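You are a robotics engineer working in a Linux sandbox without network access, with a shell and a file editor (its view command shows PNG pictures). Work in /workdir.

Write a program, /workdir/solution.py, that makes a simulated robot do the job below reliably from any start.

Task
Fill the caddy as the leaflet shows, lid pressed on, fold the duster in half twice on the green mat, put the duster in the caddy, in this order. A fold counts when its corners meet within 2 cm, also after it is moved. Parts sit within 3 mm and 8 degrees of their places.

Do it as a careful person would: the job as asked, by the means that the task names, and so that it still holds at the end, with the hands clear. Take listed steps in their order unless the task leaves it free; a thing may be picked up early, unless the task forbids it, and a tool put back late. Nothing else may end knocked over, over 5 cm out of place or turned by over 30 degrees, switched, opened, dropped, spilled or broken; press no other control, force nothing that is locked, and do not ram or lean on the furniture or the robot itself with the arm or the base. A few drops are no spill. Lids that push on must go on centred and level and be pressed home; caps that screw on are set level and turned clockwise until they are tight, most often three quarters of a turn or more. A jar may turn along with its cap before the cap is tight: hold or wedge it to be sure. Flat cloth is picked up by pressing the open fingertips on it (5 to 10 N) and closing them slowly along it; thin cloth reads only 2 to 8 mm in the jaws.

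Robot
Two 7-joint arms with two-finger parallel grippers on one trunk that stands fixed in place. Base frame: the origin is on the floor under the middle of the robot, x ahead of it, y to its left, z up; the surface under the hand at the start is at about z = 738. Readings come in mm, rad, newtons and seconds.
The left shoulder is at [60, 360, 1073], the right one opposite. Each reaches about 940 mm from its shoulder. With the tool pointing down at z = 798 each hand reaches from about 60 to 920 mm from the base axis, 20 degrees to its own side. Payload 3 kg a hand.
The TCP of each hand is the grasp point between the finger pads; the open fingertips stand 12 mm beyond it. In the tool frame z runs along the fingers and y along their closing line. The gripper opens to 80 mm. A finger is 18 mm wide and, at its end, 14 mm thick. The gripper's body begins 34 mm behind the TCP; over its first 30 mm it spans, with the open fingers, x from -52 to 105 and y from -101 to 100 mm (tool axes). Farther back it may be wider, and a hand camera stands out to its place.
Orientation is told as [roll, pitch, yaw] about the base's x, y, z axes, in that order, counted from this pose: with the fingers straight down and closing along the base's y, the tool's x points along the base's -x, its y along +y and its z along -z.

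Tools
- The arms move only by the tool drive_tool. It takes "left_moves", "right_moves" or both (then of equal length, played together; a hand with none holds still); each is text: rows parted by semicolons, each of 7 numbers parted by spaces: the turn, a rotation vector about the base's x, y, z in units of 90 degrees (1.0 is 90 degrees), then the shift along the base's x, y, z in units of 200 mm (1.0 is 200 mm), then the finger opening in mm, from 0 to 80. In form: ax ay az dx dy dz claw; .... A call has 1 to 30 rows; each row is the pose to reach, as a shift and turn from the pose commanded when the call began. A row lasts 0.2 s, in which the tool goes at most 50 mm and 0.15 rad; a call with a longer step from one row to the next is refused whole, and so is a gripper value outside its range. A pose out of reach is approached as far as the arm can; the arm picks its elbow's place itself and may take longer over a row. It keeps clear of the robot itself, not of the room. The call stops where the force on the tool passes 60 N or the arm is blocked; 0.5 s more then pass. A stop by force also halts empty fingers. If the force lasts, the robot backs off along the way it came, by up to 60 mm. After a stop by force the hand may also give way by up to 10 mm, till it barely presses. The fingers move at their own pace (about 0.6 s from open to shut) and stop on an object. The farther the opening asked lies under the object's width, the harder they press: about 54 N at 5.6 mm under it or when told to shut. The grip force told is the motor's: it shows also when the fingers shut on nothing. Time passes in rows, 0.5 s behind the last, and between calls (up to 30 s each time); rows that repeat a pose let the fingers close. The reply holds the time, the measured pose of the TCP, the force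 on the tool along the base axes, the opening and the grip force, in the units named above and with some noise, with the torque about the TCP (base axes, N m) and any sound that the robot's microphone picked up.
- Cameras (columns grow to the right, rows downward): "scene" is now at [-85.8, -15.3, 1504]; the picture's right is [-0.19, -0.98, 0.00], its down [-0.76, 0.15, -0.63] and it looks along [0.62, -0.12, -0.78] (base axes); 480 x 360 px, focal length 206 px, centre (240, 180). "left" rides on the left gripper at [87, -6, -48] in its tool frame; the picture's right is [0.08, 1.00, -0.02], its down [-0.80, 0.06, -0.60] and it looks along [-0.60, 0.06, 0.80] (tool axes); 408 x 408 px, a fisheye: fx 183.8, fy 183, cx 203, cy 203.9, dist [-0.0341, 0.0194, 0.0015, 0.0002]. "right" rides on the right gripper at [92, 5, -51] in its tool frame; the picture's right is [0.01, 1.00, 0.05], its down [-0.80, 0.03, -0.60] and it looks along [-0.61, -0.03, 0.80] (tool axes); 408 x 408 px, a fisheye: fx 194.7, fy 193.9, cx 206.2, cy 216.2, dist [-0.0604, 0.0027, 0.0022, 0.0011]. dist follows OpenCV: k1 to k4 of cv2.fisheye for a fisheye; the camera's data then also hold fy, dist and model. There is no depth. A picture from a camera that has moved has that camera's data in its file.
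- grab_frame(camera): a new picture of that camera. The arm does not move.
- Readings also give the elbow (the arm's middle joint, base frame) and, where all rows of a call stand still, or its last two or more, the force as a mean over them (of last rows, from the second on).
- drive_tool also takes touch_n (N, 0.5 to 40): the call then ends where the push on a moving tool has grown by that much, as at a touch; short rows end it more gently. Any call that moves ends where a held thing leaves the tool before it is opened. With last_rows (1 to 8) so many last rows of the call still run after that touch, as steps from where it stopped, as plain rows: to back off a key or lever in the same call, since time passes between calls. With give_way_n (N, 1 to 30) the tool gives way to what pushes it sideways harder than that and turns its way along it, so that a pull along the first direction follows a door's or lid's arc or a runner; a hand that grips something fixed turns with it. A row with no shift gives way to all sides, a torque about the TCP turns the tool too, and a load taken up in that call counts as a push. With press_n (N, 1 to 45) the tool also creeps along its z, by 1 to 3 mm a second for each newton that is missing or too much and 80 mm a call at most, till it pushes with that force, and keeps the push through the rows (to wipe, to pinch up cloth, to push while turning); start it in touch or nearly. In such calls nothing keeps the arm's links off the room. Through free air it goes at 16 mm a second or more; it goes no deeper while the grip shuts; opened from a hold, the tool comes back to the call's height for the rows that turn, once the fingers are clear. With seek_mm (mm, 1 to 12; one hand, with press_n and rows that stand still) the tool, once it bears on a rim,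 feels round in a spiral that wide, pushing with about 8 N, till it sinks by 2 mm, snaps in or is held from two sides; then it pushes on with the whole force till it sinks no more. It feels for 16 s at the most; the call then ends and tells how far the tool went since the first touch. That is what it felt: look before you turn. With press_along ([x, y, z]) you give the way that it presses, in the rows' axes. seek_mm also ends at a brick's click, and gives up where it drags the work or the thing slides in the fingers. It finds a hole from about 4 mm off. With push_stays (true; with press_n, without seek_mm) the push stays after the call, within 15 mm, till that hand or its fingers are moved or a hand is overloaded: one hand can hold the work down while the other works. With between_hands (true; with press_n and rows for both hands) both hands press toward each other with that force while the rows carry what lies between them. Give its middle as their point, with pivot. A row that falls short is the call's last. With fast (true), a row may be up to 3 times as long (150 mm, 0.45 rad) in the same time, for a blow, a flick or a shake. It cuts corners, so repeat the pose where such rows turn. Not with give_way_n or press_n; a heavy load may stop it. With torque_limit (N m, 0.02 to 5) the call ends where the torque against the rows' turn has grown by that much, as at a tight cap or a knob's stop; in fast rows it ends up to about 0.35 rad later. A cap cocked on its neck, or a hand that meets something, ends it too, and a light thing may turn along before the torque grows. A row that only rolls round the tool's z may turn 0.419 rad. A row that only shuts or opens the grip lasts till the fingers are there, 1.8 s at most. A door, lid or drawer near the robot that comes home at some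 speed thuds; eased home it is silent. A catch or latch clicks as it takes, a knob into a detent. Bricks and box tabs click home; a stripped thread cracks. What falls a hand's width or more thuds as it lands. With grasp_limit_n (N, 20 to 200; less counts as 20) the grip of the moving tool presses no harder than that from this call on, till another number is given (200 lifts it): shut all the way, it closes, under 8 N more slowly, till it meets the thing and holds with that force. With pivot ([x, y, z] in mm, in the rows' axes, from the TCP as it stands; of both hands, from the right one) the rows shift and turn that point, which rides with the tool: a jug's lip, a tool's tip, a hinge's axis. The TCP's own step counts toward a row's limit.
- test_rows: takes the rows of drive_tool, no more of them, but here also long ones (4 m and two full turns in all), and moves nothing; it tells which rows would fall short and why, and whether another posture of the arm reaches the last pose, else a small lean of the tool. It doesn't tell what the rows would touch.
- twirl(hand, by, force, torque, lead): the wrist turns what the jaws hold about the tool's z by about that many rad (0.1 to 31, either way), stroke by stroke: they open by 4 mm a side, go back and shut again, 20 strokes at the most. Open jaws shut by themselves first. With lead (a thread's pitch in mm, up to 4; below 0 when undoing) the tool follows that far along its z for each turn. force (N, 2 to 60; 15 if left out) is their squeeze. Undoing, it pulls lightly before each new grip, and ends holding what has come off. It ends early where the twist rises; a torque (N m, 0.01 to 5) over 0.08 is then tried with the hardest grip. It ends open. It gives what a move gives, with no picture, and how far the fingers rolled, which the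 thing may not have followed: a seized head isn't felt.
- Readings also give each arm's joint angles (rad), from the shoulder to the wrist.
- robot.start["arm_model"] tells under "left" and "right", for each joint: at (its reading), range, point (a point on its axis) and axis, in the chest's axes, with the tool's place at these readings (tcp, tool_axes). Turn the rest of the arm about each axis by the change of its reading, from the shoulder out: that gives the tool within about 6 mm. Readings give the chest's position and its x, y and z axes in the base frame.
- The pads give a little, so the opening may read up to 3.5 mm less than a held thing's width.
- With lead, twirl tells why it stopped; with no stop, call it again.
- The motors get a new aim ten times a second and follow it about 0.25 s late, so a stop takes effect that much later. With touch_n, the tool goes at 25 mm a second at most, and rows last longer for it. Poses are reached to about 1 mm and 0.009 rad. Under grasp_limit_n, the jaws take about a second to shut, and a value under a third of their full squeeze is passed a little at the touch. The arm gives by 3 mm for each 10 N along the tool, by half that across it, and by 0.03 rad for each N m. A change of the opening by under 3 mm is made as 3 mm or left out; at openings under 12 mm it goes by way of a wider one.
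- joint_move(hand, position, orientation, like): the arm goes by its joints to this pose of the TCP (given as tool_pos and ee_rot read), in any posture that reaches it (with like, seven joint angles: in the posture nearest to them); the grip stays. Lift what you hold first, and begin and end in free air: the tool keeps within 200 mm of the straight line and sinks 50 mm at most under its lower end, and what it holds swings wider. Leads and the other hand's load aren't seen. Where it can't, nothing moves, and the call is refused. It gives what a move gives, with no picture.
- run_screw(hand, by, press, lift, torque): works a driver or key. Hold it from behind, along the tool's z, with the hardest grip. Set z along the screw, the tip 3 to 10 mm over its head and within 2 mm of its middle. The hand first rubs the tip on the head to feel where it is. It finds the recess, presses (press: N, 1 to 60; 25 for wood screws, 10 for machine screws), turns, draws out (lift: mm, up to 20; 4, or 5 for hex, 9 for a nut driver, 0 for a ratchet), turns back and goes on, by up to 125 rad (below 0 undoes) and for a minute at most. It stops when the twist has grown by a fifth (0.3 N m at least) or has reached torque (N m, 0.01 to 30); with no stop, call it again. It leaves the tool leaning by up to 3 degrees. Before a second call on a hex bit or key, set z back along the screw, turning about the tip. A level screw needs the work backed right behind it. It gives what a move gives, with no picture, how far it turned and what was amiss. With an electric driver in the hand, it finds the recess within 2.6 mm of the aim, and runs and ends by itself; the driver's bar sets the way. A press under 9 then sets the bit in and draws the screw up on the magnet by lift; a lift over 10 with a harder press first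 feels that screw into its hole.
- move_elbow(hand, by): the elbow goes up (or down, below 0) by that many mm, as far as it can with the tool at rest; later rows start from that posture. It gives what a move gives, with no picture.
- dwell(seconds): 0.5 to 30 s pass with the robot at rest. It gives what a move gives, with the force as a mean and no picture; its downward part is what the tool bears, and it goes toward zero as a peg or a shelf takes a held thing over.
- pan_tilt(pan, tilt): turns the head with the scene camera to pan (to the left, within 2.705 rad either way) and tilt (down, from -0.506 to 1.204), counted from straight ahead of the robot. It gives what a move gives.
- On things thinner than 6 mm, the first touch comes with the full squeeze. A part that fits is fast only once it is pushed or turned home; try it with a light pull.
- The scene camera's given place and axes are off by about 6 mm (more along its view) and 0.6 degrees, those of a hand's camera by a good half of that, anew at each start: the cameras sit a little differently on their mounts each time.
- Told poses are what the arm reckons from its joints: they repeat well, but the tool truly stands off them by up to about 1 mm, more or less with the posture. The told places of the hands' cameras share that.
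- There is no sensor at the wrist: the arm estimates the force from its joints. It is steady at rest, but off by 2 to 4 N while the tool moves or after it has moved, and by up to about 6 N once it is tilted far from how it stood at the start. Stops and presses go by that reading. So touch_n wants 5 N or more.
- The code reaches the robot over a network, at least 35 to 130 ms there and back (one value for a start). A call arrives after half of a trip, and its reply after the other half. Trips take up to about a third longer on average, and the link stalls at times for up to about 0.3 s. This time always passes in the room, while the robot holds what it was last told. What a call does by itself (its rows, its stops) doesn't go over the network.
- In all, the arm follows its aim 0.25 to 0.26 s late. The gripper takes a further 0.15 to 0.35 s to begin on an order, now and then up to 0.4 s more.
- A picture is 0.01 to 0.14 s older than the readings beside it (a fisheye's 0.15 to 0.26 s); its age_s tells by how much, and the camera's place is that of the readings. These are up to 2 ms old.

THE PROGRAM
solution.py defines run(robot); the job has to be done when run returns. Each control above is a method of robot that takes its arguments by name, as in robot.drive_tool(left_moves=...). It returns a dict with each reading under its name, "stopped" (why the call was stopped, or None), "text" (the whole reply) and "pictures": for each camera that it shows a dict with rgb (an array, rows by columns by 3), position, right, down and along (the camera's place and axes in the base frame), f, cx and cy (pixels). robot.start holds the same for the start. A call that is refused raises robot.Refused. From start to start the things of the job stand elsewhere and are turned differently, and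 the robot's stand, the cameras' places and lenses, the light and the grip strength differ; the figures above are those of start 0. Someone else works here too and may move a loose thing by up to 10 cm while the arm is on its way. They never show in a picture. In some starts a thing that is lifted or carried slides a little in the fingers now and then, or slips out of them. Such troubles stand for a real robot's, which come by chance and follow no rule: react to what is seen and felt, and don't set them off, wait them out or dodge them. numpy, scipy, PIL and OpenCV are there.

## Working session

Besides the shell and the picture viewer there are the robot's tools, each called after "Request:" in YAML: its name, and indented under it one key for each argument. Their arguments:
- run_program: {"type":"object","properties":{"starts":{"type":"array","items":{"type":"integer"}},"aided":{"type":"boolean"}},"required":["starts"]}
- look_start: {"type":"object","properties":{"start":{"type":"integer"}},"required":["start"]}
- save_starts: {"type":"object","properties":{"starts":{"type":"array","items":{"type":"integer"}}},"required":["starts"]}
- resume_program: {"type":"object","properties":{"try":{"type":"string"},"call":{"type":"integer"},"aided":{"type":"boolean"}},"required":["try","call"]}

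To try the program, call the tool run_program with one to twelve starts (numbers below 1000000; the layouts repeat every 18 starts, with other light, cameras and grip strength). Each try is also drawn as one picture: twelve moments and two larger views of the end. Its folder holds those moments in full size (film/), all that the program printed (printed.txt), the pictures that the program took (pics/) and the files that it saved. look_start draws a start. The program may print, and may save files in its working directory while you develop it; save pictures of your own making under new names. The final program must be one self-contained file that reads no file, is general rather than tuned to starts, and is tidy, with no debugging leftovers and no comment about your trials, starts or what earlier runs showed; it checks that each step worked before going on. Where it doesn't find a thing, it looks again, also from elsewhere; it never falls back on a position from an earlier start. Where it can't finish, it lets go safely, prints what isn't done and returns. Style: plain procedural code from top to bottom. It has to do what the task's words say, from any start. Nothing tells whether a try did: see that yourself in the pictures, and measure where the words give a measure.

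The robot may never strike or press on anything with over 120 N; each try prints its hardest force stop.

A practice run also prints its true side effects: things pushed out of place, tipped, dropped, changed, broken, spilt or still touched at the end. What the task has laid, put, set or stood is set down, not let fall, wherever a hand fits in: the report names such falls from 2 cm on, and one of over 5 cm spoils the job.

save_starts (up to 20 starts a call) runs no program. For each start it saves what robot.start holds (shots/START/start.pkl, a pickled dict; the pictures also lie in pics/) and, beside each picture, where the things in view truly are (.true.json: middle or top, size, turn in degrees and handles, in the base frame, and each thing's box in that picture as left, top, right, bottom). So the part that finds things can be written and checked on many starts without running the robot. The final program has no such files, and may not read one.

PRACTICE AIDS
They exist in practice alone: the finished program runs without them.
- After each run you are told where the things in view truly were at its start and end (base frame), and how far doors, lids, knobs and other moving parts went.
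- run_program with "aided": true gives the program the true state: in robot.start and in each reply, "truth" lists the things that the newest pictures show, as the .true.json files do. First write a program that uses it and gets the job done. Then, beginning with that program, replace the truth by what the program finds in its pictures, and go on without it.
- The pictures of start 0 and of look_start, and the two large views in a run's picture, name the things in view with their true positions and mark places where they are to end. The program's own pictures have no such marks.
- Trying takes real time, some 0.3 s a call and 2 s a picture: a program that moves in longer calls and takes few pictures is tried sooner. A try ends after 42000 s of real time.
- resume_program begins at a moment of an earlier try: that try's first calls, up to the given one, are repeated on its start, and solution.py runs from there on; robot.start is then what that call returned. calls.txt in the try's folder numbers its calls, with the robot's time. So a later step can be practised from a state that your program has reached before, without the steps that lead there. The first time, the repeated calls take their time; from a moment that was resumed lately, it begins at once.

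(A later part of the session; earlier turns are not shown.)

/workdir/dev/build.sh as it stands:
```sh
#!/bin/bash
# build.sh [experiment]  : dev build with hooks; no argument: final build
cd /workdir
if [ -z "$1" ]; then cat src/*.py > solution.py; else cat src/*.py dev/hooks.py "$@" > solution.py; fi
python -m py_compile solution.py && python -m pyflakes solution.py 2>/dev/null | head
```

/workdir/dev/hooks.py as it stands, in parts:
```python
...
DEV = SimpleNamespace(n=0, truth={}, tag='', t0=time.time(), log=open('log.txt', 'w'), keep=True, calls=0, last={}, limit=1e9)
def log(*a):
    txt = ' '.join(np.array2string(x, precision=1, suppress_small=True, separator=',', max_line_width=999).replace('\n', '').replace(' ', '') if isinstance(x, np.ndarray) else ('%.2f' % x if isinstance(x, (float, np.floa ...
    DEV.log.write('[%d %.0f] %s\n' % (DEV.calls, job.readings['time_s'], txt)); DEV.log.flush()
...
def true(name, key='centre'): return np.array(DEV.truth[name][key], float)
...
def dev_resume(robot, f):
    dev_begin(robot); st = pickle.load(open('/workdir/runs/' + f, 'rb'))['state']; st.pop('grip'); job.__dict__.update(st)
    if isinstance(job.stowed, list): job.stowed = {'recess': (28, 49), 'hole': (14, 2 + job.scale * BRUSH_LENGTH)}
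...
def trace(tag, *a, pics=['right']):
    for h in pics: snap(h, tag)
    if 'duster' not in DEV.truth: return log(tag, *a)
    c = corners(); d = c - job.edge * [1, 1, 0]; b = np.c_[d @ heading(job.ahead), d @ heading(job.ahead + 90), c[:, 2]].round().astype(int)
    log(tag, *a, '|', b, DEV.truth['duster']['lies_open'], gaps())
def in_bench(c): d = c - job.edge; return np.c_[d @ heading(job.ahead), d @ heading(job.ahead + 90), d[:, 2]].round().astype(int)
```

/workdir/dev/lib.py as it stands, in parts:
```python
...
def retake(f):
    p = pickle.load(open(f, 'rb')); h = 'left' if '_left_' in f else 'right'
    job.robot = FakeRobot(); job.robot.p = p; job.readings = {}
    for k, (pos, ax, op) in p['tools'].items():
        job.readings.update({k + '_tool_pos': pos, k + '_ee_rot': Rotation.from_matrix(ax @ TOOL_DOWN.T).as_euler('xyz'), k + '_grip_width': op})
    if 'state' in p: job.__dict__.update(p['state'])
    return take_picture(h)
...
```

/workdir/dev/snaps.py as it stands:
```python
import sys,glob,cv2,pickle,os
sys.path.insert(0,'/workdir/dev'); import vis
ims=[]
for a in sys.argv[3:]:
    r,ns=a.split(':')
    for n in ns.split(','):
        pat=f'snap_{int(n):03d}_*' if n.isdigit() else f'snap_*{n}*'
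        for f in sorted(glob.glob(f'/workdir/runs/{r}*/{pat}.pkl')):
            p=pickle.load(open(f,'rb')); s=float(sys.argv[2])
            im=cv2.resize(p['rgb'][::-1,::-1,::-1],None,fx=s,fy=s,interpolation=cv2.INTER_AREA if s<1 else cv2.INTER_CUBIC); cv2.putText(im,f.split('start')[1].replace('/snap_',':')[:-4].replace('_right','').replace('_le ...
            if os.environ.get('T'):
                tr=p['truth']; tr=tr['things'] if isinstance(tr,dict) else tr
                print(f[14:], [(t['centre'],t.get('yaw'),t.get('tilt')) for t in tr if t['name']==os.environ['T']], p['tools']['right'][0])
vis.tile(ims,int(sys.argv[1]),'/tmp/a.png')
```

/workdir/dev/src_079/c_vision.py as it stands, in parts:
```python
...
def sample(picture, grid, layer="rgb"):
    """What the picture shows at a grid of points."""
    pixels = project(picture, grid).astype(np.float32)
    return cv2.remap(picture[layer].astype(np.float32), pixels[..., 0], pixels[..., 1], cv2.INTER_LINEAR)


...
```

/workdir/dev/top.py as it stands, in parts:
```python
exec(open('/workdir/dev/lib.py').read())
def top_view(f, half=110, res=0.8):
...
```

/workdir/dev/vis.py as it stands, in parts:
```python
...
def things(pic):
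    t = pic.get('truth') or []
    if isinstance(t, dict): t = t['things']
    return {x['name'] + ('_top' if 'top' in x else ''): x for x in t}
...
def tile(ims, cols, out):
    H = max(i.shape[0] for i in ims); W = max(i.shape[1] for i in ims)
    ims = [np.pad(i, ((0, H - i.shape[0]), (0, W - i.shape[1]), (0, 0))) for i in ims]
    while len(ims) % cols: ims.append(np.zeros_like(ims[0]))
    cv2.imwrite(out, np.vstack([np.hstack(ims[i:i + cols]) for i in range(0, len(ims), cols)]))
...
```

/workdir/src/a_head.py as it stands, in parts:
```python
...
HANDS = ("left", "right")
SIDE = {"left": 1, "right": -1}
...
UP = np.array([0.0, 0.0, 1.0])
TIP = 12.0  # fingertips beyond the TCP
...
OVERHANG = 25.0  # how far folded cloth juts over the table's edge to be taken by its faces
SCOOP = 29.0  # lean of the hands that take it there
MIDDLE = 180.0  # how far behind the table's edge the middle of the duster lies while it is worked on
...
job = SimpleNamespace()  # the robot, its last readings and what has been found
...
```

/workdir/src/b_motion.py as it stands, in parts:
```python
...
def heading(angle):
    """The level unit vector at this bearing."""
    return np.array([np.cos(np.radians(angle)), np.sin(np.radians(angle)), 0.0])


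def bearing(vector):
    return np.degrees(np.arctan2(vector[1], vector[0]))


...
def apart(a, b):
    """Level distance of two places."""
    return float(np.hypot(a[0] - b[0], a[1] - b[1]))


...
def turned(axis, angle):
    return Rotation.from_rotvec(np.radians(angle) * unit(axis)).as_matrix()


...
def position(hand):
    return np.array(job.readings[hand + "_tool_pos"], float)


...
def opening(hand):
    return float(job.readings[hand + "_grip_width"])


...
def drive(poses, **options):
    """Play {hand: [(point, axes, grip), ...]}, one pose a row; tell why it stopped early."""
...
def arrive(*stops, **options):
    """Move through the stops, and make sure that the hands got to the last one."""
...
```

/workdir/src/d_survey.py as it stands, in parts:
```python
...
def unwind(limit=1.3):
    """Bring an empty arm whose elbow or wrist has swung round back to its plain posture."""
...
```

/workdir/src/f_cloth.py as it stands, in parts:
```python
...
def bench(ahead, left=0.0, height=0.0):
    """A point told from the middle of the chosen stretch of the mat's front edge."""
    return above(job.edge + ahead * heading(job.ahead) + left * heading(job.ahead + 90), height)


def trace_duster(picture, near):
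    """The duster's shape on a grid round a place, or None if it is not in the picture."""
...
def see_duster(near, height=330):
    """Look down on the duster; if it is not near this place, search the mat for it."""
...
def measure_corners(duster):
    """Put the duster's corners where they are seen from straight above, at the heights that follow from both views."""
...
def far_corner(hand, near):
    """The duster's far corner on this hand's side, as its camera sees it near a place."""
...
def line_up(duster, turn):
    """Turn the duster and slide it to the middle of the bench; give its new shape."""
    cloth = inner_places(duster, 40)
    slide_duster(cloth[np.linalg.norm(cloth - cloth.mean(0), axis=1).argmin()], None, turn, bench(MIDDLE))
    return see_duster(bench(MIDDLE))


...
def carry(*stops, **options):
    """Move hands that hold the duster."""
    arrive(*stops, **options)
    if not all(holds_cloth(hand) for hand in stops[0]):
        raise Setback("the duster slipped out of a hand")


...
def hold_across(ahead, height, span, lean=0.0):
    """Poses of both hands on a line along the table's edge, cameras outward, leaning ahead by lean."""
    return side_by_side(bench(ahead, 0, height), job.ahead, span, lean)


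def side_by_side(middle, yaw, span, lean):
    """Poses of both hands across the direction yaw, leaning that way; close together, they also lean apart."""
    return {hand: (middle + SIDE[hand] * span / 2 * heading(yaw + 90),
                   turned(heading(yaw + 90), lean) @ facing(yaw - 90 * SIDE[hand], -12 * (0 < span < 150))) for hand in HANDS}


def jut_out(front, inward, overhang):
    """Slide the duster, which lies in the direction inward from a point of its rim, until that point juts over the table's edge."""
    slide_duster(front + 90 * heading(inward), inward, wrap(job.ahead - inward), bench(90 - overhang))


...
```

```bash
cd /workdir && cat src/d_survey.py
```

```text
# ---------------------------------------------------------------- the work place

def survey():
    """Look over the whole mat with both hand cameras, from other places each time, and map it."""
    job.surveys += 1
    pictures = []
    lift_hands(200)
    unwind()
    for x, y, spread, pitch in ((690, -160, 230, -8), (560, 60, 230, 0), (470, -70, 350, 15)):
        middle = above((x, y), 380) + 30 * heading(110 * job.surveys)
        move({hand: (middle + [0, spread * SIDE[hand], 0], facing(0, pitch)) for hand in HANDS}, step=45, hold=1, grip=80)
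        pictures += [take_picture(hand) for hand in HANDS]
    park(*HANDS)
    unwind(0.7)
    map_work_place(pictures)
    return pictures


def lift_hands(height):
    move({hand: (above(position(hand), max(position(hand)[2] - job.table, height)), tool_axes(hand)) for hand in HANDS})


def park(*hands):
    move({hand: (above((470, 50 + 470 * SIDE[hand]), 370), facing(0)) for hand in hands}, step=45)


def unwind(limit=1.3):
    """Bring an empty arm whose elbow or wrist has swung round back to its plain posture."""
    for hand in HANDS:
        for x, y in ((600, 300), (520, 400), (660, 420)):
            if np.abs(job.readings[hand + "_joint angles"])[[2, 4]].max() > limit:
                log('wound', hand, np.array(job.readings[hand + "_joint angles"]))
                lift_hands(370)
                park(*HANDS)
                with suppress(job.robot.Refused):
                    job.readings.update(job.robot.joint_move(hand=hand, position=above((x, y * SIDE[hand]), 370).tolist(),
                                                             orientation=[0, 0, 0], like=[0, 0, 0, 2.1, 0, 1, 0]))
                log('unwound', hand, np.array(job.readings[hand + "_joint angles"]))


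def open_spot(near, room):
    """A spot of bare mat near a place, with this much room round it if there is."""
    space = np.minimum(ndimage.distance_transform_edt(job.free) * CELL, room)
    return above(job.grid[peak(space - 0.15 * np.linalg.norm(job.grid - above(near, 0), axis=-1))], 0)


def feel_table():
    """Find the height of the mat by touch."""
    pictures = survey()
    travel("right", above(open_spot(BETWEEN_HANDS, 130), TIP + 35), facing(0), grip=0)
    if not touch_down("right", 75):
        raise Setback("the mat was not felt")
    job.table = position("right")[2] - TIP
    shift(["right"], 110 * UP, grip=80)
    map_work_place(pictures)


def map_work_place(pictures):
    """Find the mat, its free part, the caddy, the duster, the loose parts and what else is in the way."""
    grid = job.grid = level_grid(above((650, -50), 0), 750, CELL)
    views = [(in_view(picture, grid), sample(picture, grid, "tint")) for picture in pictures]
    looks = np.maximum(sum(seen for seen, _ in views), 1)
    free = sum(seen & is_mat(tint) for seen, tint in views) > 0
    free = job.free = largest_patch(ndimage.binary_opening(free, iterations=2))
    if free.sum() * CELL ** 2 < 350 ** 2:
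        raise Setback("the green mat is not in view")
    corners = cv2.boxPoints(cv2.minAreaRect(grid[free][:, :2].astype(np.float32)))
    job.mat = np.array([above(corner, 0) for corner in corners])
    taken = ~free & (depth_inside(job.mat, grid) > 12) & np.any([seen for seen, _ in views], axis=0)

    warmth = np.min([np.where(seen, tint[..., 0], 1) for seen, tint in views], axis=0)
    caddy = rough_caddy(grid, free, taken * np.minimum(warmth, 0.4))
    job.caddy, job.guesses = job.caddy or caddy, {"caddy": caddy.centre}
    near_mat = ndimage.distance_transform_edt(~free) * CELL < 25
    in_caddy = depth_inside(caddy_outline(), grid) > -15
    likely = taken & (near_mat | in_caddy)
    for name in ("tin", "lid"):
        level = grid + height_of(name) * UP
        rings = sum(circle_scores(picture, level, [job.scale * RADIUS[name]])[0] for picture in pictures)
        yellow = sum(in_view(picture, level) * yellowness(sample(picture, level, "tint")).clip(0, 0.3) for picture in pictures)
        yellow = np.minimum(ndimage.uniform_filter(yellow / looks, 7), 0.18)
        job.guesses[name] = best_places(grid, likely * yellow * rings / (looks + 0.5))
    level = grid + HEIGHT["brush"] / 2 * UP
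    red = sum(in_view(picture, level) * redness(sample(picture, level, "tint")) for picture in pictures) / looks
    job.guesses["brush"] = best_places(grid, likely * (ndimage.gaussian_filter(red, 1.2) - 0.5 * ndimage.gaussian_filter(red, 8)))

    warm = sum(seen & is_warm(tint) for seen, tint in views) / looks > 0.6
    duster = largest_patch(ndimage.binary_opening(ndimage.binary_closing(taken & warm & ~in_caddy), iterations=2))
    job.things = {"duster": grid[::2, ::2][duster[::2, ::2]] + HEIGHT["duster"] * UP}
    taken &= ~in_caddy & ~ndimage.binary_dilation(duster, iterations=3)
    bulky = ndimage.binary_opening(taken, iterations=18)
    bulky = ndimage.binary_dilation(bulky, iterations=18, mask=ndimage.binary_opening(taken, iterations=2))
    inward = ndimage.distance_transform_edt(bulky) * CELL
    job.things["others"] = (grid + np.minimum(40 + 3 * inward, TALL)[..., None] * UP)[::3, ::3][bulky[::3, ::3]]
    small = ndimage.binary_opening(taken & ~bulky)
    job.things["parts"] = grid[::2, ::2][small[::2, ::2]] + HEIGHT["tin"] * UP
    sideways = max(job.mat[1] - job.mat[0], job.mat[2] - job.mat[1], key=lambda edge: abs(unit(edge)[1]))
    sideways = sideways * np.sign(sideways @ (job.caddy.centre - job.mat.mean(0)))
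    beyond = (grid - job.mat.mean(0) - sideways / 2) @ unit(sideways)
    fence = grid[::4, ::4][((abs(beyond - 62) < 6) & (depth_inside(job.mat, grid) > -70))[::4, ::4]]
    job.things["beside the mat"] = np.concatenate([fence + height * UP for height in range(20, 221, 40)])


def depth_inside(outline, points):
    """How far points lie inside a convex outline; below zero outside."""
    depths = []
    for corner, following in zip(outline, np.roll(outline, -1, axis=0)):
        normal = unit(np.cross(UP, following - corner))
        depths.append((points - corner) @ normal * np.sign((outline.mean(0) - corner) @ normal))
    return np.min(depths, axis=0)


def rectangle(centre, yaw, length, width):
    return np.array([centre + a * length / 2 * heading(yaw) + b * width / 2 * heading(yaw + 90)
                     for a, b in ((1, 1), (-1, 1), (-1, -1), (1, -1))])


def best_places(grid, score, count=3):
    """The highest peaks of a score, best first."""
    places = []
    for _ in range(count):
        places.append(grid[peak(score)])
        score = np.where(np.linalg.norm(grid - places[-1], axis=-1) < 60, -1, score)
    return places


def rough_caddy(grid, free, warmth):
    """Middle and yaw of the caddy, as the best wood-coloured rectangle of its size with mat round it."""
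    offsets = level_grid(np.zeros(3), 230, CELL)
    best = (-np.inf,)
    for yaw in range(-90, 90, 4):
        depth = depth_inside(rectangle(np.zeros(3), yaw, *CADDY_SIZE), offsets)
        inside, rim = np.clip(depth + 15, 0, 25), np.clip(20 - abs(depth + 20), 0, None)
        score = correlate(free, rim / rim.sum()) + correlate(8 * warmth - 4 * free, inside / inside.sum())
        if score.max() > best[0]:
            best = (score.max(), grid[peak(score)], yaw)
    return SimpleNamespace(centre=best[1], yaw=best[2])


def caddy_outline():
    return rectangle(job.caddy.centre, job.caddy.yaw, *(job.scale * np.array(CADDY_SIZE)))


def caddy_place(name, height=0.0):
    ahead, left = job.scale * np.array(IN_CADDY[name])
    return above(job.caddy.centre + ahead * heading(job.caddy.yaw) + left * heading(job.caddy.yaw + 90), height)


def height_of(name):
    return job.scale * HEIGHT[name]


def forget(place, radius):
    """Take a part off the map of what is in the way."""
    for name in ("parts", "duster"):
        points = job.things[name]
        job.things[name] = points[np.linalg.norm(points[:, :2] - place[:2], axis=1) > radius]


# ---------------------------------------------------------------- keeping clear

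def ground(points):
    """Height of the caddy's surface at these places; zero on the mat."""
    tray = depth_inside(rectangle(caddy_place("tray"), job.caddy.yaw, *[job.scale * CADDY_SIZE[1]] * 2), points)
    return np.select([tray > 9, tray > -3, depth_inside(caddy_outline(), points) > 0],
                     [height_of("tray"), height_of("wall"), height_of("block")], 0.0)


def obstacles():
    """Points on the tops of all things that a hand could meet."""
    grid = level_grid(above(job.caddy.centre, 0), 200, 8).reshape(-1, 3)
    stowed = [level_grid(caddy_place(seat, height), radius, radius / 2).reshape(-1, 3)
              for seat, (radius, top) in job.stowed.items() for height in np.arange(top, 25, -20)]
    return np.concatenate([(grid + ground(grid)[:, None] * UP)[ground(grid) > 0], *job.things.values(), *stowed])


def hand_boxes(grip, load=None):
    """Fingertips, fingers, body, camera, wrist and load as (low, high) corners in tool axes."""
    carried = [[load.points.min(0).clip(max=-12), load.points.max(0)]] if load else []
    return np.array([[[-9, -grip / 2 - 14, -12], [9, grip / 2 + 14, TIP]],
                     [[-13, -grip / 2 - 40, -34], [13, grip / 2 + 40, -12]],
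                     [[-45, -101, -120], [40, 101, -34]],
                     [[40, -28, -80], [108, 28, -33]],
                     [[-60, -60, -280], [60, 60, -120]]] + carried)


def clearance(point, axes, boxes, points):
    """Least distance of points from the boxes of a hand at a pose; below zero inside."""
    local = (points - point) @ axes
    local = local[(np.abs(local[:, :2]) < 150).all(1)]
    gaps = np.abs(local[:, None] - boxes.mean(1)) - (boxes[:, 1] - boxes[:, 0]) / 2
    return gaps.max(-1).min(initial=100)


def ranked_poses(hand, choices, grip, load=None):
    """The (point, axes) of choices (point, axes, drawback) that the hand can take, best first."""
    points, boxes, ranked = obstacles(), hand_boxes(grip, load), []
    yaw_now = tilt_and_yaw(hand, position(hand), tool_axes(hand))[1]
    for point, axes, drawback in choices:
        spare = reach_left(hand, point, axes)
        room = clearance(point, axes, boxes, points) if spare > 5 else -np.inf
        if room > -6:
            turn = abs(tilt_and_yaw(hand, point, axes)[1] - yaw_now)
            ranked.append((3 * min(room, 20) + min(spare, 50) - 0.1 * turn - drawback, point, axes))
    return [entry[1:] for entry in sorted(ranked, key=lambda entry: -entry[0])]


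def route(hand, point, axes):
    """Stops that lead up, across and down to a pose; a load is carried as low as can be."""
    load = job.load.get(hand)
    points, boxes, heights = obstacles(), hand_boxes(opening(hand), load), []
    way = [(position(hand), tool_axes(hand))] + [row[:2] for row in rows_through([{hand: (point, axes)}], 24 if load else 38)[hand]]
    for place, place_axes in way:
        height = 14 - (load.points @ place_axes[2]).min() if load else max(place[2] - job.table, 100)
        while height < 380 and clearance(above(place, height), place_axes, boxes, points) < 16:
            height += 6
        heights.append(height)
    heights = ndimage.maximum_filter1d(heights, 3 if load else 5)
    return [{hand: (above(place, height), place_axes)} for (place, place_axes), height in zip(way, heights)] + [{hand: (point, axes)}]


def travel(hand, point, axes, **options):
    arrive(*route(hand, point, axes), step=25 if hand in job.load else 40, **options)


def travel_to_best(hand, poses, back=0.0, **options):
    """Go to the first of the poses that the arm can get to, or that far above it; give the pose."""
    if not job.load:
        unwind(1.6)
    for _ in range(10):
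        if not poses:
            break
        point, axes = poses[0]
        if in_reach(*route(hand, point + back * UP, axes), {hand: (point, axes)}):
            travel(hand, point + back * UP, axes, **options)
            return point, axes
        poses = sorted(poses[1:], key=lambda pose: np.sum(pose[1] * axes) > 2.85)  # unlike poses first
    raise Setback(f"a place is out of the {hand} hand's reach")
```

```bash
cd /workdir && python dev/snaps.py 3 1.1 092:10,12,14,11,13,15
```

```text
(no output)
```

View /tmp/a.png

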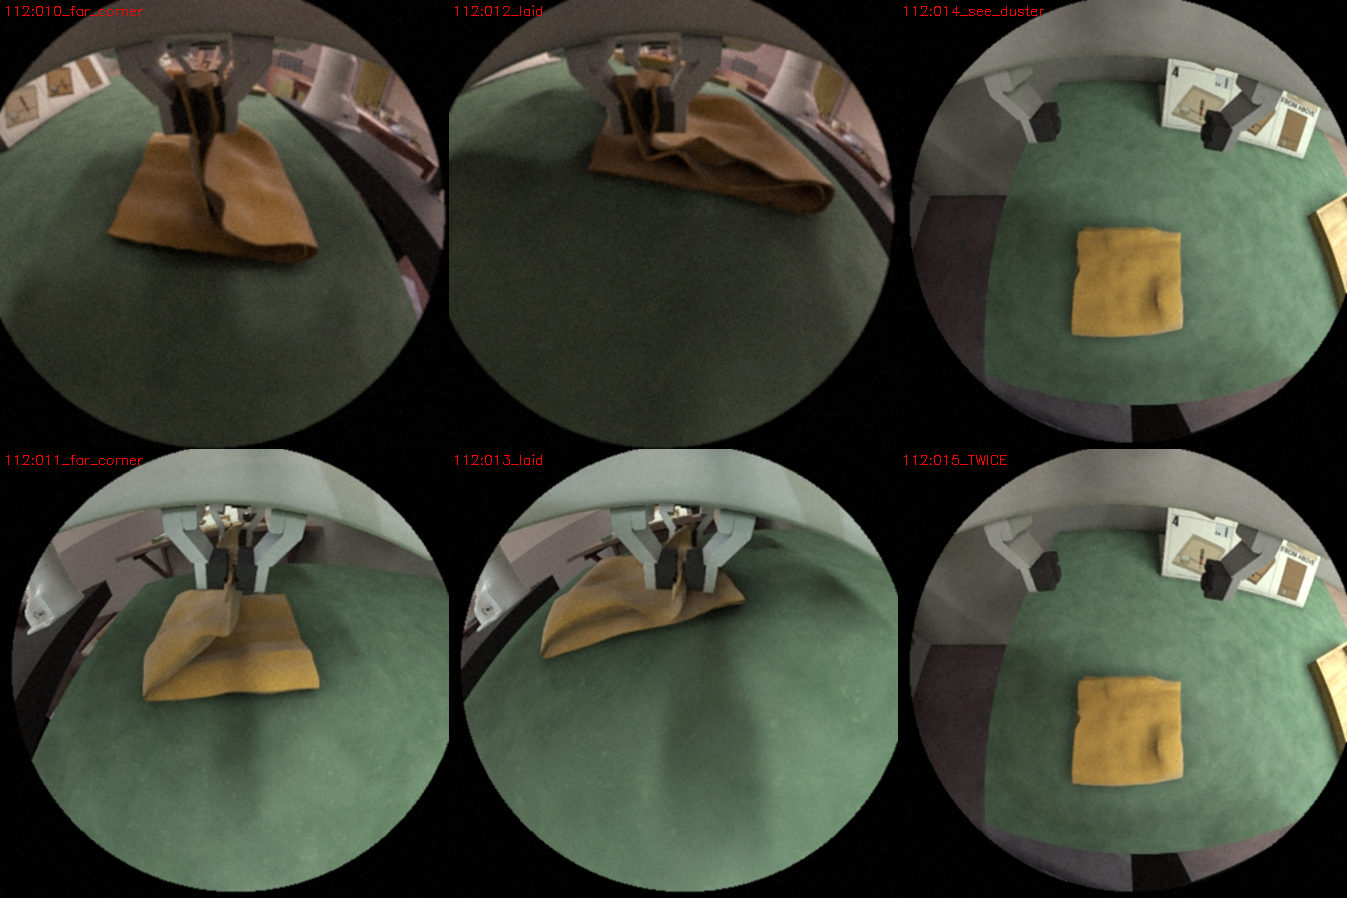

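```bash
cd /workdir && grep -n "def fold_over" -A32 runs/091_start112/solution.py | cut -c1-220; for r in 08[0-9] 09[01]; do :; done; grep -H -E "far end|laid|TWICE" runs/08*/log.txt runs/09[01]*/log.txt | cut -c6-230
```

```text
1319:def fold_over(duster):
1320-    """Take the near end of the doubled duster in both hands, and lay it on the far end."""
1321-    left, right = measure_corners(duster).corners[1:3]
1322-    width = apart(left, right)
1323-    jut_out((left + right) / 2, bearing(left - right) - 90, OVERHANG)
1324-    span, far = max(width - 34, 108), duster.depth - OVERHANG - 5
1325-    if not take_by_faces({hand: SIDE[hand] * span / 2 for hand in HANDS}):
1326-        return see_duster(bench(MIDDLE))
1327-    carry(hold_across(40, 65, span, lean=-20), hold_across(far - 150, 140, span), hold_across(far - 90, 90, span), step=15, hold=1)
1328-    left, right = bench(far, width / 2, 3), bench(far, -width / 2, 3)
1329-    for height in (50, 28):
1330-        left, right = far_corner("left", left), far_corner("right", right)
1331-        trace('far end', in_bench(np.array([left, right])), width, pics=[])
1332-        if abs(apart(left, right) - width) > 25:
1333-            raise Setback("the duster's far end does not lie flat")
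1334-        across = unit(left - right)
1335-        way = np.cross(across, UP)
1336-        middle = left - width / 2 * across - (FLAP + 0.8 * (height - 28)) * way
1337-        carry({hand: (above(middle + SIDE[hand] * span / 2 * across, height), facing(bearing(-SIDE[hand] * across), -7))
1338-               for hand in HANDS}, step=10, hold=1)
1339-    trace('laid', pics=HANDS)
1340-    lay_flap(HANDS, way)
1341-    return see_duster(bench(MIDDLE), 280)
1342-
1343-
1344-def stroke(centre, corner_bearing, half):
1345-    """Run the fingertips along both open sides of the folded duster to its loose corners, which takes the slack out of its top layer."""
1346-    for side in (-45, 45):
1347-        way, aside = heading(corner_bearing + side), heading(corner_bearing - side)
1348-        start, end = (centre + (half - 22) * aside + ahead * way + (TIP + 11) * UP for ahead in (-25, half + 8))
1349-        choices = [(*leaning_out(start, facing(bearing(way) + turn)), 0) for turn in (0, 180)]
1350-        go_exactly("right", *travel_to_best("right", ranked_poses("right", choices, 14), 30, grip=14))
1351-        go("right", end, step=8)
082_start34/log.txt:[32 683] far end [[263,68,3],[264,-75,3]] 145.73 | [[264,66,1],[264,57,1],[212,69,56],[213,68,61]] 0.26 [9,5,76,79,76,79]
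082_start34/log.txt:[35 686] laid | [[281,69,1],[282,61,1],[244,63,33],[246,62,37]] 0.26 [8,5,49,50,49,51]
082_start34/log.txt:[48 713] TWICE 149.12 157.59 0.96 | [[283,68,1],[283,60,1],[276,61,13],[280,68,7]] 0.27 [8,10,14,7,16,11]
083_start34/log.txt:[32 683] far end [[257,71,3],[266,-74,3]] 146.31 | [[259,69,1],[259,60,1],[182,72,88],[183,69,95]] 0.27 [9,8,117,121,116,121]
083_start34/log.txt:[35 685] far end [[258,71,3],[273,-71,3]] 146.31 | [[258,71,1],[260,62,1],[203,65,50],[204,62,57]] 0.25 [9,8,75,78,74,79]
083_start34/log.txt:[38 687] laid | [[252,75,1],[254,67,1],[222,64,29],[222,62,35]] 0.25 [8,6,43,47,42,47]
083_start34/log.txt:[51 714] TWICE 151.27 157.62 0.94 | [[253,75,1],[255,67,1],[243,69,11],[256,71,4]] 0.25 [8,16,16,6,16,5]
083_start34/log.txt:[97 802] laid | [[204,-514,36],[216,-513,37],[201,-536,32],[206,-533,43]] 0.22 [12,12,28,20,23,23]
084_start34/log.txt:[46 801] laid | [[324,-554,44],[307,-547,45],[336,-517,44],[329,-541,55]] 0.21 [18,27,41,17,38,24]
085_start34/log.txt:[46 803] laid | [[267,-417,15],[266,-420,7],[228,-429,42],[239,-408,37]] 0.23 [8,24,53,36,49,42]
086_start34/log.txt:[37 778] laid | [[231,-408,7],[234,-421,7],[232,-410,17],[242,-403,8]] 0.22 [13,15,15,12,10,20]
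087_start34/log.txt:[39 780] laid | [[225,-402,8],[232,-409,7],[213,-423,19],[225,-405,11]] 0.23 [10,23,26,4,26,9]
090_start34/log.txt:[56 814] laid | [[235,-430,38],[242,-424,33],[231,-435,55],[238,-429,57]] 0.23 [10,10,27,19,18,25]
091_start112/log.txt:[436 732] far end [[281,61,3],[283,-78,3]] 146.47 | [[274,61,1],[271,59,0],[185,73,89],[185,70,94]] 0.27 [3,6,125,129,126,128]
091_start112/log.txt:[439 734] far end [[282,60,3],[296,-74,3]] 146.47 | [[274,62,1],[272,60,0],[227,60,52],[228,57,56]] 0.26 [2,5,69,72,69,72]
091_start112/log.txt:[442 736] laid | [[277,64,1],[276,61,0],[247,56,33],[248,54,37]] 0.26 [3,4,44,48,45,47]
091_start112/log.txt:[451 760] TWICE 155.20 157.48 0.95 | [[277,65,1],[276,61,0],[272,63,7],[281,59,3]] 0.26 [4,11,8,7,8,7]
091_start112/log.txt:[513 885] laid | [[203,-517,35],[204,-514,35],[204,-520,54],[205,-510,52]] 0.23 [4,11,20,19,19,18]
091_start149/log.txt:[384 641] far end [[259,61,3],[262,-80,3]] 145.36 | [[265,63,2],[262,61,1],[178,74,91],[178,71,95]] 0.26 [4,5,124,128,125,126]
091_start149/log.txt:[388 644] far end [[259,61,3],[268,-79,3]] 145.36 | [[265,65,2],[262,61,1],[201,62,58],[202,60,61]] 0.25 [5,4,83,86,85,84]
```

```bash
cd /workdir && cat dev/lib.py | head -40 && cat dev/sub.py && cat > dev/x_paths.py <<'EOF'
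import glob
def joints(): return [np.array(job.readings[h + '_joint angles']) for h in HANDS]
def take_by_faces(hands, span):
    def jaws(depth, below, over):
        offset = turned(heading(job.ahead + 90), -SCOOP) @ ((over - below) / 2 * heading(job.ahead) + (TIP - depth) * UP)
        return side_by_side(bench(0) + offset, job.ahead, span, -SCOOP)
    def with_hands(*stops):
        return [{hand: stop[hand] for hand in hands} for stop in stops]
    unwind()
    arrive(*with_hands(hold_across(250, 200, 2 * span), hold_across(150, 100, span)), grip=80)
    log('before', *joints(), *[np.array(job.readings[h + '_elbow']) for h in HANDS])
    for hand in hands:
        r = job.robot.move_elbow(hand=hand, by=-70); job.readings.update(r)
    log('elbows', *joints(), *[np.array(job.readings[h + '_elbow']) for h in HANDS], r['text'][:100])
    arrive(*with_hands(hold_across(0, 90, span, -SCOOP)), grip=80)
    log('edge', *joints(), *[np.array(job.readings[h + '_elbow']) for h in HANDS])
    arrive(*with_hands(jaws(-50, 40, 40), jaws(15, 31, 49)), step=15)
    scoop = ((12, 24, 47), (4, 19, 40), (-3, 11, 30), (-6, 1, 22), (-6, -1, 1), (-6, -1, 1))
    drive({hand: [(*jaws(*stage)[hand], stage[1] + stage[2]) for stage in scoop for _ in range(4)] for hand in hands}, grasp_limit_n=45)
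    trace('scooped', *[opening(h) for h in hands], *joints(), pics=['left'])
    return True
def run(robot):
    s = os.getcwd().split('start')[-1]
    try:
        dev_resume(robot, sorted(glob.glob(f'/workdir/runs/*_start{s}/snap*hang.pkl'))[-1][14:]); DEV.limit = job.readings['time_s'] + 800; DEV.short = 1
        duster = see_duster(bench(120), 280)
        duster = line_up(duster, job.ahead - 90 - duster.yaw)
        far_left, left, right, far_right = measure_corners(duster).corners
        width, length = apart(left, right), apart(far_left + far_right, left + right) / 2
        span, far = max(width - 34, 108), length - OVERHANG
        log('size', width, length)
        jut_out((left + right) / 2, bearing(left - right) - 90, OVERHANG)
        take_by_faces(HANDS, span)
        for name, path in (('A', (126, 90, 48)), ('C', (112, 76, 44)), ('D', (140, 105, 60)), ('E', (112, 85, 55))):
            carry(hold_across(35, 70, span, -20), hold_across(far - 147, 141, span, 0), step=15, hold=1)
            fl, fr = (far_corner(hand, bench(far, SIDE[hand] * width / 2, 3)) for hand in HANDS)
            f = in_bench(np.array([fl, fr])); t = sorted(in_bench(true('duster', 'own_corners'))[:, 0])[-1]
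            trace(name + '140', f, pics=[])
            for short, height, lean in zip(path + (29,), (120, 90, 50, 27), (5, 10, 15, 15)):
                carry(hold_across(t - short, height, span, lean), step=12, hold=1)
                if height < 100: trace(name + str(height), pics=HANDS)
            carry(hold_across(t - 55, 90, span, 10), hold_across(t - 147, 150, span, 0), hold_across(45, 100, span, -20), hold_across(0, 30, span, -25), step=15)
            trace('back', *joints(), pics=['left'])
    except Exception as e:
        log('CRASH', traceback.format_exc()[-400:])
EOF
dev/build.sh dev/x_paths.py
```

```text
import sys, glob, pickle, json, os
sys.path.insert(0, '/workdir/dev')
import vis
for f in sorted(glob.glob('/workdir/src/*.py')): exec(compile(open(f).read(), f, 'exec'))
np.set_printoptions(precision=2, suppress=True, linewidth=200)
def fix(p):
    p.setdefault('place', np.array(p['position'], float)); p.setdefault('axes', np.array([p['right'], p['down'], p['along']], float)); return p
def load(f): return fix(pickle.load(open(f, 'rb')))
def alltruth(pics):
    T = {}
    for p in pics: T.update(vis.things(p))
    return T
class FakeRobot:
    def grab_frame(s, camera): return {'pictures': {camera: s.p}}
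def retake(f):
    p = pickle.load(open(f, 'rb')); h = 'left' if '_left_' in f else 'right'
    job.robot = FakeRobot(); job.robot.p = p; job.readings = {}
    for k, (pos, ax, op) in p['tools'].items():
        job.readings.update({k + '_tool_pos': pos, k + '_ee_rot': Rotation.from_matrix(ax @ TOOL_DOWN.T).as_euler('xyz'), k + '_grip_width': op})
    if 'state' in p: job.__dict__.update(p['state'])
    return take_picture(h)
def reset():
    job.__dict__.clear(); job.camera_error = {h: np.zeros(6) for h in HANDS}; job.mat_tint = {}; job.table = 738.; job.caddy = None; job.scale = 1.0
def draw_map(pics, f=0.75):
    g = job.grid; im = np.zeros(g.shape); n = np.zeros(g.shape[:2])
    for p in pics: v = in_view(p, g); im += sample(p, g) * v[..., None]; n += v
    im = (im / np.maximum(n, 1)[..., None])[..., ::-1].astype(np.uint8).copy()
    px = lambda q: (int((q[1] - g[0, 0, 1]) / CELL), int((q[0] - g[0, 0, 0]) / CELL))
    im[job.free ^ ndimage.binary_erosion(job.free)] = (0, 255, 0)
    for k, c in (('others', (255, 0, 0)), ('parts', (255, 255, 255)), ('duster', (0, 0, 0))):
        for q in job.things.get(k, []): im[px(q)[::-1]] = c
    for o in (job.mat, caddy_outline()): cv2.polylines(im, [np.array([px(q) for q in o])], True, (255, 0, 255))
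    for k, c in (('tin', (0, 255, 255)), ('lid', (255, 255, 0)), ('brush', (0, 0, 255))): cv2.circle(im, px(job.guesses[k][0]), 14, c, 1)
    return im[::-1, ::-1][50:-70].copy()
def from_png(run, n):
    f = glob.glob(f'/workdir/runs/{run}/pics/{n:03d}_*.png')[0]; h = 'left' if 'left' in f else 'right'
    p = json.load(open(f[:-3] + 'json')); p['rgb'] = cv2.imread(f)[..., ::-1].copy()
    for g in sorted(glob.glob(f'/workdir/runs/{run}/snap*.pkl'))[:1]: job.__dict__.update(pickle.load(open(g, 'rb'))['state'])
    ax = np.array([p['right'], p['down'], p['along']]).T @ np.array([[0, 1, 0], [-0.8, 0, -0.6], [-0.6, 0, 0.8]])
    job.robot = FakeRobot(); job.robot.p = p
def sub(f, a, b):
    s = open('/workdir/' + f).read(); assert s.count(a) >= 1, (f, a); open('/workdir/' + f, 'w').write(s.replace(a, b))
def cut(f, a, b, new=''):
    s = open('/workdir/' + f).read(); i = s.index(a); j = s.index(b, i) if b else len(s); open('/workdir/' + f, 'w').write(s[:i] + new + s[j:])
```

Request:
resume_program:
  try: "091_start149"
  call: 350
  aided: true

```text
start 149: the program ran to its end; ended at 711 s after 97 calls; force stops 0; side effects: duster is still touched; picture: runs/094_start149/film.png
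truly, at the start (base frame, mm): wax tin middle [673.0, 106.0, 755.0], turned 174.0 degrees; wax brush middle [559.0, 245.0, 743.0], turned -154.0 degrees; tin lid middle [783.0, 326.0, 740.0], turned 39.0 degrees; duster middle [474.0, 114.0, 750.0], its own corners [[538.0, 211.0, 735.0], [567.0, 152.0, 756.0], [413.0, 39.0, 735.0], [387.0, 166.0, 735.0]], 26% lying open; green mat top [782.0, 21.0, 734.0], turned -56.0 degrees; caddy top [898.0, -287.0, 740.0], turned -54.0 degrees; caddy middle [868.0, -309.0, 749.0], turned -54.0 degrees
truly, at the end (base frame, mm): duster middle [465.0, 84.0, 738.0], its own corners [[559.0, 214.0, 736.0], [558.0, 210.0, 735.0], [319.0, 76.0, 766.0], [319.0, 73.0, 771.0]], 47% lying open; green mat top [782.0, 21.0, 734.0], turned -56.0 degrees
```

Request:
resume_program:
  try: "091_start112"
  call: 401
  aided: true

```text
start 112: the program ran to its end; ended at 804 s after 98 calls; force stops 0; side effects: duster is still touched; picture: runs/095_start112/film.png
truly, at the start (base frame, mm): wax tin middle [678.0, -187.0, 757.0], turned 179.0 degrees; wax brush middle [609.0, 47.0, 746.0], turned 157.0 degrees; tin lid middle [693.0, -3.0, 742.0], turned -31.0 degrees; duster middle [422.0, -33.0, 752.0], its own corners [[473.0, 18.0, 737.0], [527.0, -35.0, 750.0], [360.0, -32.0, 737.0], [348.0, 37.0, 737.0]], 25% lying open; green mat top [592.0, -269.0, 736.0], turned -104.0 degrees; caddy top [427.0, -528.0, 742.0], turned -84.0 degrees; caddy middle [389.0, -532.0, 752.0], turned -84.0 degrees; waxing caddy leaflet middle [817.0, -337.0, 863.0], turned -104.0 degrees; ladder rung middle [375.0, -767.0, 836.0], turned -104.0 degrees; ladder rung middle [320.0, -753.0, 836.0], turned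 -104.0 degrees; ladder rung middle [264.0, -740.0, 836.0], turned -104.0 degrees
truly, at the end (base frame, mm): wax tin middle [272.0, -497.0, 770.0], turned -159.0 degrees; wax brush middle [283.0, -602.0, 803.0], turned -123.0 degrees; tin lid middle [272.0, -497.0, 789.0], turned -43.0 degrees; duster middle [424.0, 24.0, 743.0], its own corners [[580.0, 51.0, 738.0], [579.0, 46.0, 737.0], [321.0, 119.0, 775.0], [319.0, 116.0, 781.0]], 45% lying open; green mat top [592.0, -269.0, 736.0], turned -104.0 degrees; caddy top [427.0, -528.0, 742.0], turned -84.0 degrees
```

```bash
cd /workdir && for r in 094 095; do sed 's/\]\] 0\.[0-9]* \[.*//' runs/$r*/log.txt | cut -c1-260; done
```

```text
[25 614] size 144.74 287.94
[31 632] before [-0.2,0.2,0.6,2.7,-0.2,0.1,-0.4] [0.2,0.6,0.5,2.,-0.1,0.6,-1.4] [205.,340.9,1365.1] [288.,-270.,1289.]
[33 635] elbows [-1.,0.7,1.2,2.5,-1.3,0.5,0.4] [-0.2,1.,1.,1.9,-0.8,0.8,-1.] [254.9,505.,1291.] [350.9,-360.9,1221.] time_s: 635.2
left_tool_pos: [454.5, 148.0, 834.3]
left_ee_rot: [0.0, -0.21, -0.965]
left_wrist_forc
[34 638] edge [-0.4,0.5,1.3,2.7,-1.7,0.9,1.3] [-0.5,0.7,1.,2.4,-2.2,0.2,0.2] [248.,356.1,1339.9] [298.9,-411.9,1288.9]
[37 646] scooped 2.80 6.30 [-0.1,0.7,1.,2.6,-1.9,1.,1.4] [-0.5,0.9,0.9,2.4,-2.5,0.4,0.3] | [[265,61,2],[262,58,1],[-9,73,21],[-11,71,27
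[40 650] A140 [[259,59,3],[259,-81,3]] | [[264,62,2],[261,59,1],[116,76,141],[116,73,146
[44 653] A90 | [[264,62,2],[261,59,1],[174,74,93],[176,71,97
[47 655] A50 | [[264,62,2],[261,59,1],[216,74,54],[218,72,58
[50 656] A27 | [[266,62,2],[262,60,1],[236,74,30],[238,71,34
[52 662] back [-0.2,0.7,1.,2.6,-1.9,0.9,1.4] [-0.3,0.8,0.8,2.3,-2.3,0.2,0.3] | [[269,62,2],[266,59,1],[-2,74,32],[-3,71,37
[55 665] C140 [[262,59,3],[264,-81,3]] | [[268,62,2],[265,60,1],[116,74,145],[117,71,150
[59 668] C90 | [[268,62,2],[265,60,1],[192,73,94],[194,70,98
[62 670] C50 | [[268,62,2],[265,60,1],[225,75,52],[226,72,56
[65 672] C27 | [[269,65,2],[265,61,1],[240,74,32],[242,71,36
[67 678] back [-0.2,0.6,1.,2.6,-1.9,0.8,1.4] [-0.3,0.8,0.8,2.3,-2.4,0.2,0.4] | [[270,56,2],[267,54,1],[-2,74,32],[-3,71,37
[70 681] D140 [[263,54,3],[261,-86,3]] | [[270,58,2],[266,54,1],[116,74,144],[117,71,149
[74 684] D90 | [[270,58,2],[266,54,1],[165,74,93],[167,72,98
[77 687] D50 | [[270,58,2],[266,54,1],[210,73,54],[212,71,58
[80 688] D27 | [[276,62,3],[273,59,1],[242,73,30],[244,71,34
[82 695] back [-0.2,0.6,0.9,2.6,-1.9,0.8,1.4] [0.8,0.6,-0.2,2.6,-0.6,-0.6,-1.] | [[272,53,2],[269,50,1],[-2,74,32],[-3,72,37
[85 698] E140 [[265,51,3],[260,-89,3]] | [[272,53,2],[268,51,1],[115,75,144],[116,72,149
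[89 701] E90 | [[272,53,2],[268,51,1],[187,74,93],[188,72,97
[92 703] E50 | [[272,53,2],[269,50,1],[218,74,53],[220,72,57
[95 704] E27 | [[277,57,2],[274,54,1],[243,74,30],[245,71,34
[97 711] back [-0.1,0.6,0.9,2.6,-1.8,0.8,1.4] [0.8,0.6,-0.2,2.6,-0.5,-0.6,-1.] | [[274,50,2],[270,48,1],[-2,73,32],[-4,71,37
[25 700] size 146.21 289.75
[32 721] before [0.3,0.3,0.3,2.4,0.3,0.4,-1.5] [-0.3,0.5,0.9,2.5,-0.7,0.3,-0.2] [213.1,289.1,1353.2] [259.,-357.9,1332.1]
[34 725] elbows [-0.7,0.7,1.1,2.4,-0.9,0.6,-0.7] [-0.7,0.9,1.2,2.4,-1.3,0.6,0.2] [294.,445.1,1285.] [311.,-459.,1257.1] time_s: 724.9
left_tool_pos: [468.0, 69.8, 836.6]
left_ee_rot: [0.002, -0.211, -1.807]
left_wrist_fo
[35 727] edge [-0.8,0.4,1.3,2.8,-2.4,0.4,0.9] [-0.3,0.6,1.2,2.6,-1.8,0.9,1.1] [219.9,405.9,1354.] [262.,-335.9,1328.9]
[38 735] scooped 2.70 6.20 [-0.5,0.7,1.,2.7,-2.6,0.6,0.9] [-0.1,0.8,1.,2.6,-2.,1.,1.2] | [[257,61,1],[258,56,0],[-12,69,26],[-14,65,32
[41 738] A140 [[270,63,3],[265,-76,3]] | [[260,61,1],[261,56,0],[117,69,149],[118,66,155
[45 742] A90 | [[260,61,1],[261,56,0],[172,69,99],[175,65,104
[48 744] A50 | [[260,61,1],[261,56,0],[215,69,59],[218,66,64
[51 746] A27 | [[263,62,1],[263,57,0],[234,68,37],[237,66,42
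[53 752] back [-0.4,0.5,0.9,2.7,-2.5,0.4,1.] [-0.1,0.7,1.,2.6,-2.,0.8,1.2] | [[263,61,1],[264,56,0],[-4,68,38],[-5,65,44
[56 755] C140 [[271,64,3],[268,-77,3]] | [[263,62,1],[263,57,0],[117,69,151],[117,66,157
[60 759] C90 | [[263,62,1],[263,57,0],[188,70,99],[190,66,104
[63 761] C50 | [[263,62,1],[263,57,0],[222,69,59],[224,65,64
[66 763] C27 | [[264,62,1],[265,58,0],[236,68,37],[239,66,41
[68 769] back [-0.7,0.8,1.,2.7,-2.5,0.6,0.7] [-0.1,0.7,1.,2.6,-2.,0.8,1.2] | [[263,62,1],[263,57,0],[-5,69,38],[-6,66,44
[71 773] D140 [[271,65,3],[269,-76,3]] | [[262,63,1],[263,58,0],[118,69,150],[118,65,156
[75 776] D90 | [[262,63,1],[263,58,0],[160,69,100],[161,66,105
[78 778] D50 | [[262,63,1],[263,58,0],[205,69,58],[207,66,63
[81 780] D27 | [[270,64,1],[271,59,0],[236,69,37],[239,66,41
[83 786] back [-0.6,0.7,1.,2.7,-2.5,0.5,0.8] [-0.1,0.7,1.,2.5,-2.,0.8,1.2] | [[263,62,1],[264,57,0],[-4,68,38],[-5,65,44
[86 790] E140 [[271,65,3],[270,-76,3]] | [[263,63,1],[263,58,0],[118,69,151],[118,66,156
[90 793] E90 | [[263,63,1],[263,58,0],[179,69,100],[182,65,105
[93 795] E50 | [[263,63,1],[263,58,0],[210,70,59],[212,66,63
[96 797] E27 | [[270,63,1],[271,59,0],[236,68,36],[239,65,41
[98 803] back [-0.4,0.6,0.9,2.7,-2.5,0.5,1.] [-0.,0.6,0.9,2.5,-2.,0.8,1.2] | [[264,63,1],[264,58,0],[-4,68,38],[-5,65,44
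```

```bash
cd /workdir && cat > dev/side.py <<'EOF'
exec(open('/workdir/dev/lib.py').read())
ims=[]
for a in sys.argv[2:]:
    r,tags=a.split(':')
    for tag in tags.split(','):
        for f in sorted(glob.glob(f'/workdir/runs/{r}*/snap_*_{tag}.pkl')):
            p=retake(f); h='left' if '_left_' in f else 'right'
            y=(position(h)-job.edge)@heading(job.ahead+90)+SIDE[h]*16
            z,x=np.meshgrid(np.arange(60,-25,-0.55),np.arange(100,295,0.55),indexing='ij')
            im=sample(p,bench(0,y,0)+x[...,None]*heading(job.ahead)+z[...,None]*UP)
            im=im+1.0*(im-cv2.GaussianBlur(im,(0,0),5))
            im=(255*(im/np.percentile(im,99.5)).clip(0,1)**0.8)[...,::-1].astype(np.uint8).copy()
            cv2.putText(im,f.split('start')[1].split('/')[0]+' '+h[0]+' '+tag,(3,15),0,0.5,(0,0,255),1); ims.append(im)
vis.tile(ims,int(sys.argv[1]),'/tmp/a.png')
EOF
python dev/side.py 4 094:A90,A27,C90,C27,D90,D27,E90,E27 095:A90,A27,C90,C27
```

```text
(no output)
```

View /tmp/a.png

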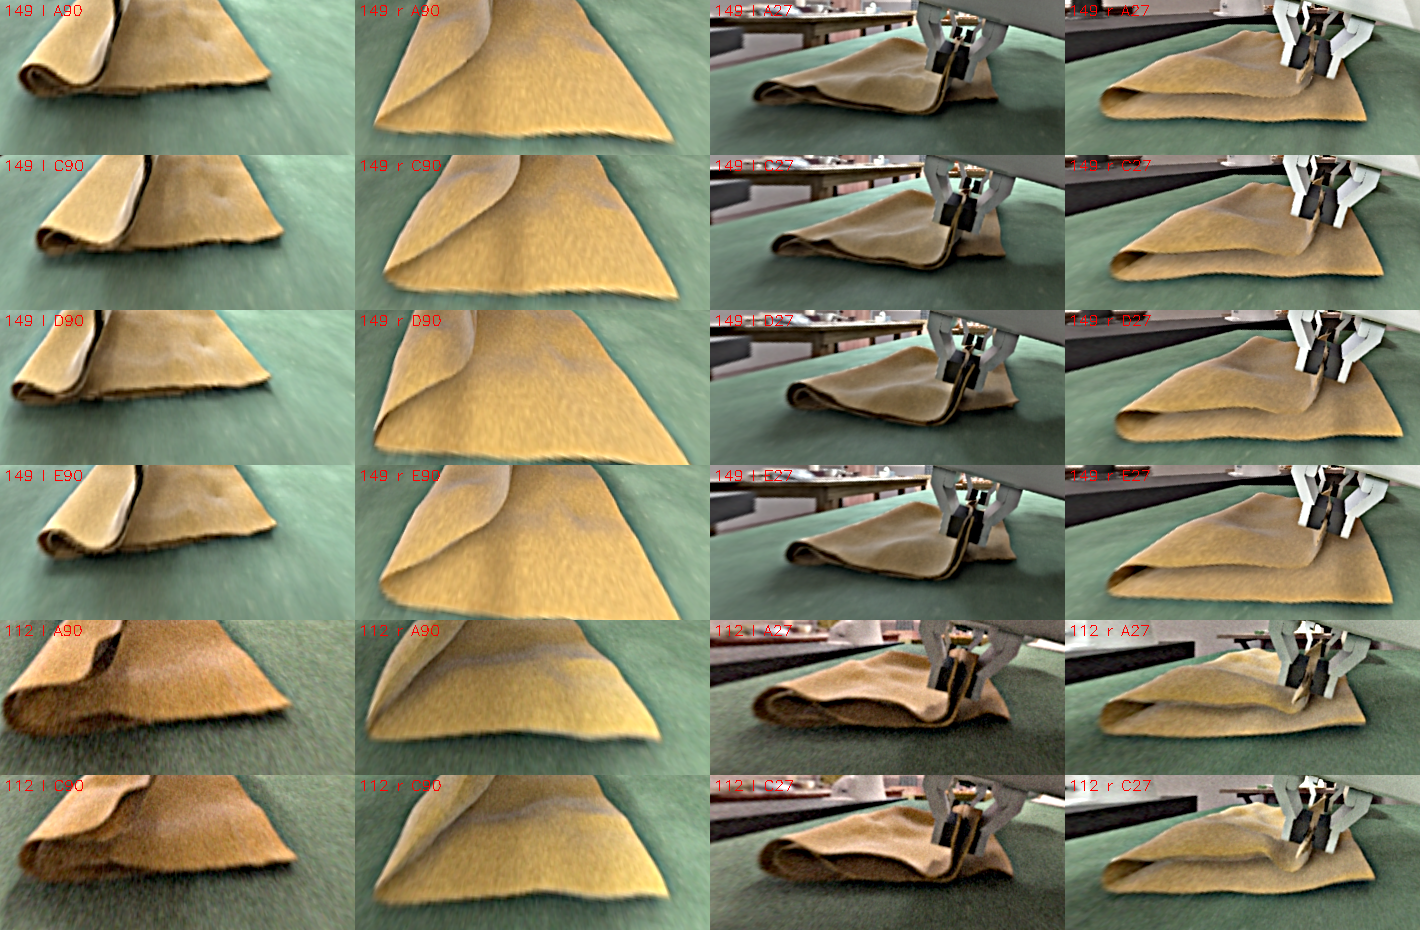

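```bash
cd /workdir && cat > /tmp/m.py <<'EOF'
exec(open('/workdir/dev/lib.py').read())
def inb(c): d=np.atleast_2d(c)-job.edge; return np.c_[d@heading(job.ahead),d@heading(job.ahead+90),d[:,2]].round(1)
for r in ('094_start149','095_start112'):
    fs=sorted(glob.glob(f'/workdir/runs/{r}/snap*.pkl'))
    p=retake(fs[1]); d=trace_duster(p,bench(MIDDLE,0,3)); print(r,'aslant',inb(d.corners).tolist())
    it=iter(fs[2:6]); look_at=lambda *a: retake(next(it))
    measure_corners(d); print(' measured',inb(d.corners).tolist())
    print(' true',inb(np.array(vis.things(p)['duster']['own_corners'],float)).tolist())
EOF
python /tmp/m.py; grep -n "" runs/095_start112/calls.txt | sed -n '426,433p' | cut -c1-260; python dev/snaps.py 3 0.9 095:2,4,7 094:2,4,7
```

```text
094_start149 aslant [[317.0, 75.9, 3.0], [28.2, 58.8, 3.0], [38.8, -86.3, 3.0], [327.3, -68.5, 3.0]]
 measured [[316.9, 75.0, 4.1], [29.2, 59.3, 4.7], [39.7, -85.1, 5.8], [326.9, -68.2, 4.1]]
 true [[317.8, 75.7, 1.8], [314.7, 73.0, 0.8], [27.9, 60.9, 0.8], [29.6, 59.8, 2.8]]
095_start112 aslant [[320.8, 74.1, 3.0], [27.3, 64.2, 3.0], [32.5, -82.5, 3.0], [330.1, -70.4, 3.0]]
 measured [[320.1, 73.1, 5.4], [29.5, 63.8, 7.3], [36.3, -82.2, 9.6], [324.9, -70.0, 12.8]]
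 true [[321.5, 72.2, 1.2], [319.1, 69.6, 0.2], [29.2, 64.1, 0.2], [31.9, 61.6, 3.2]]
426:426 699.8 s grab_frame
427:427 700.7 s drive_tool
428:428 707.7 s drive_tool
429:429 708.9 s drive_tool
430:430 713.4 s drive_tool
431:431 714.8 s drive_tool
432:432 715.8 s drive_tool
433:433 721.2 s drive_tool
```

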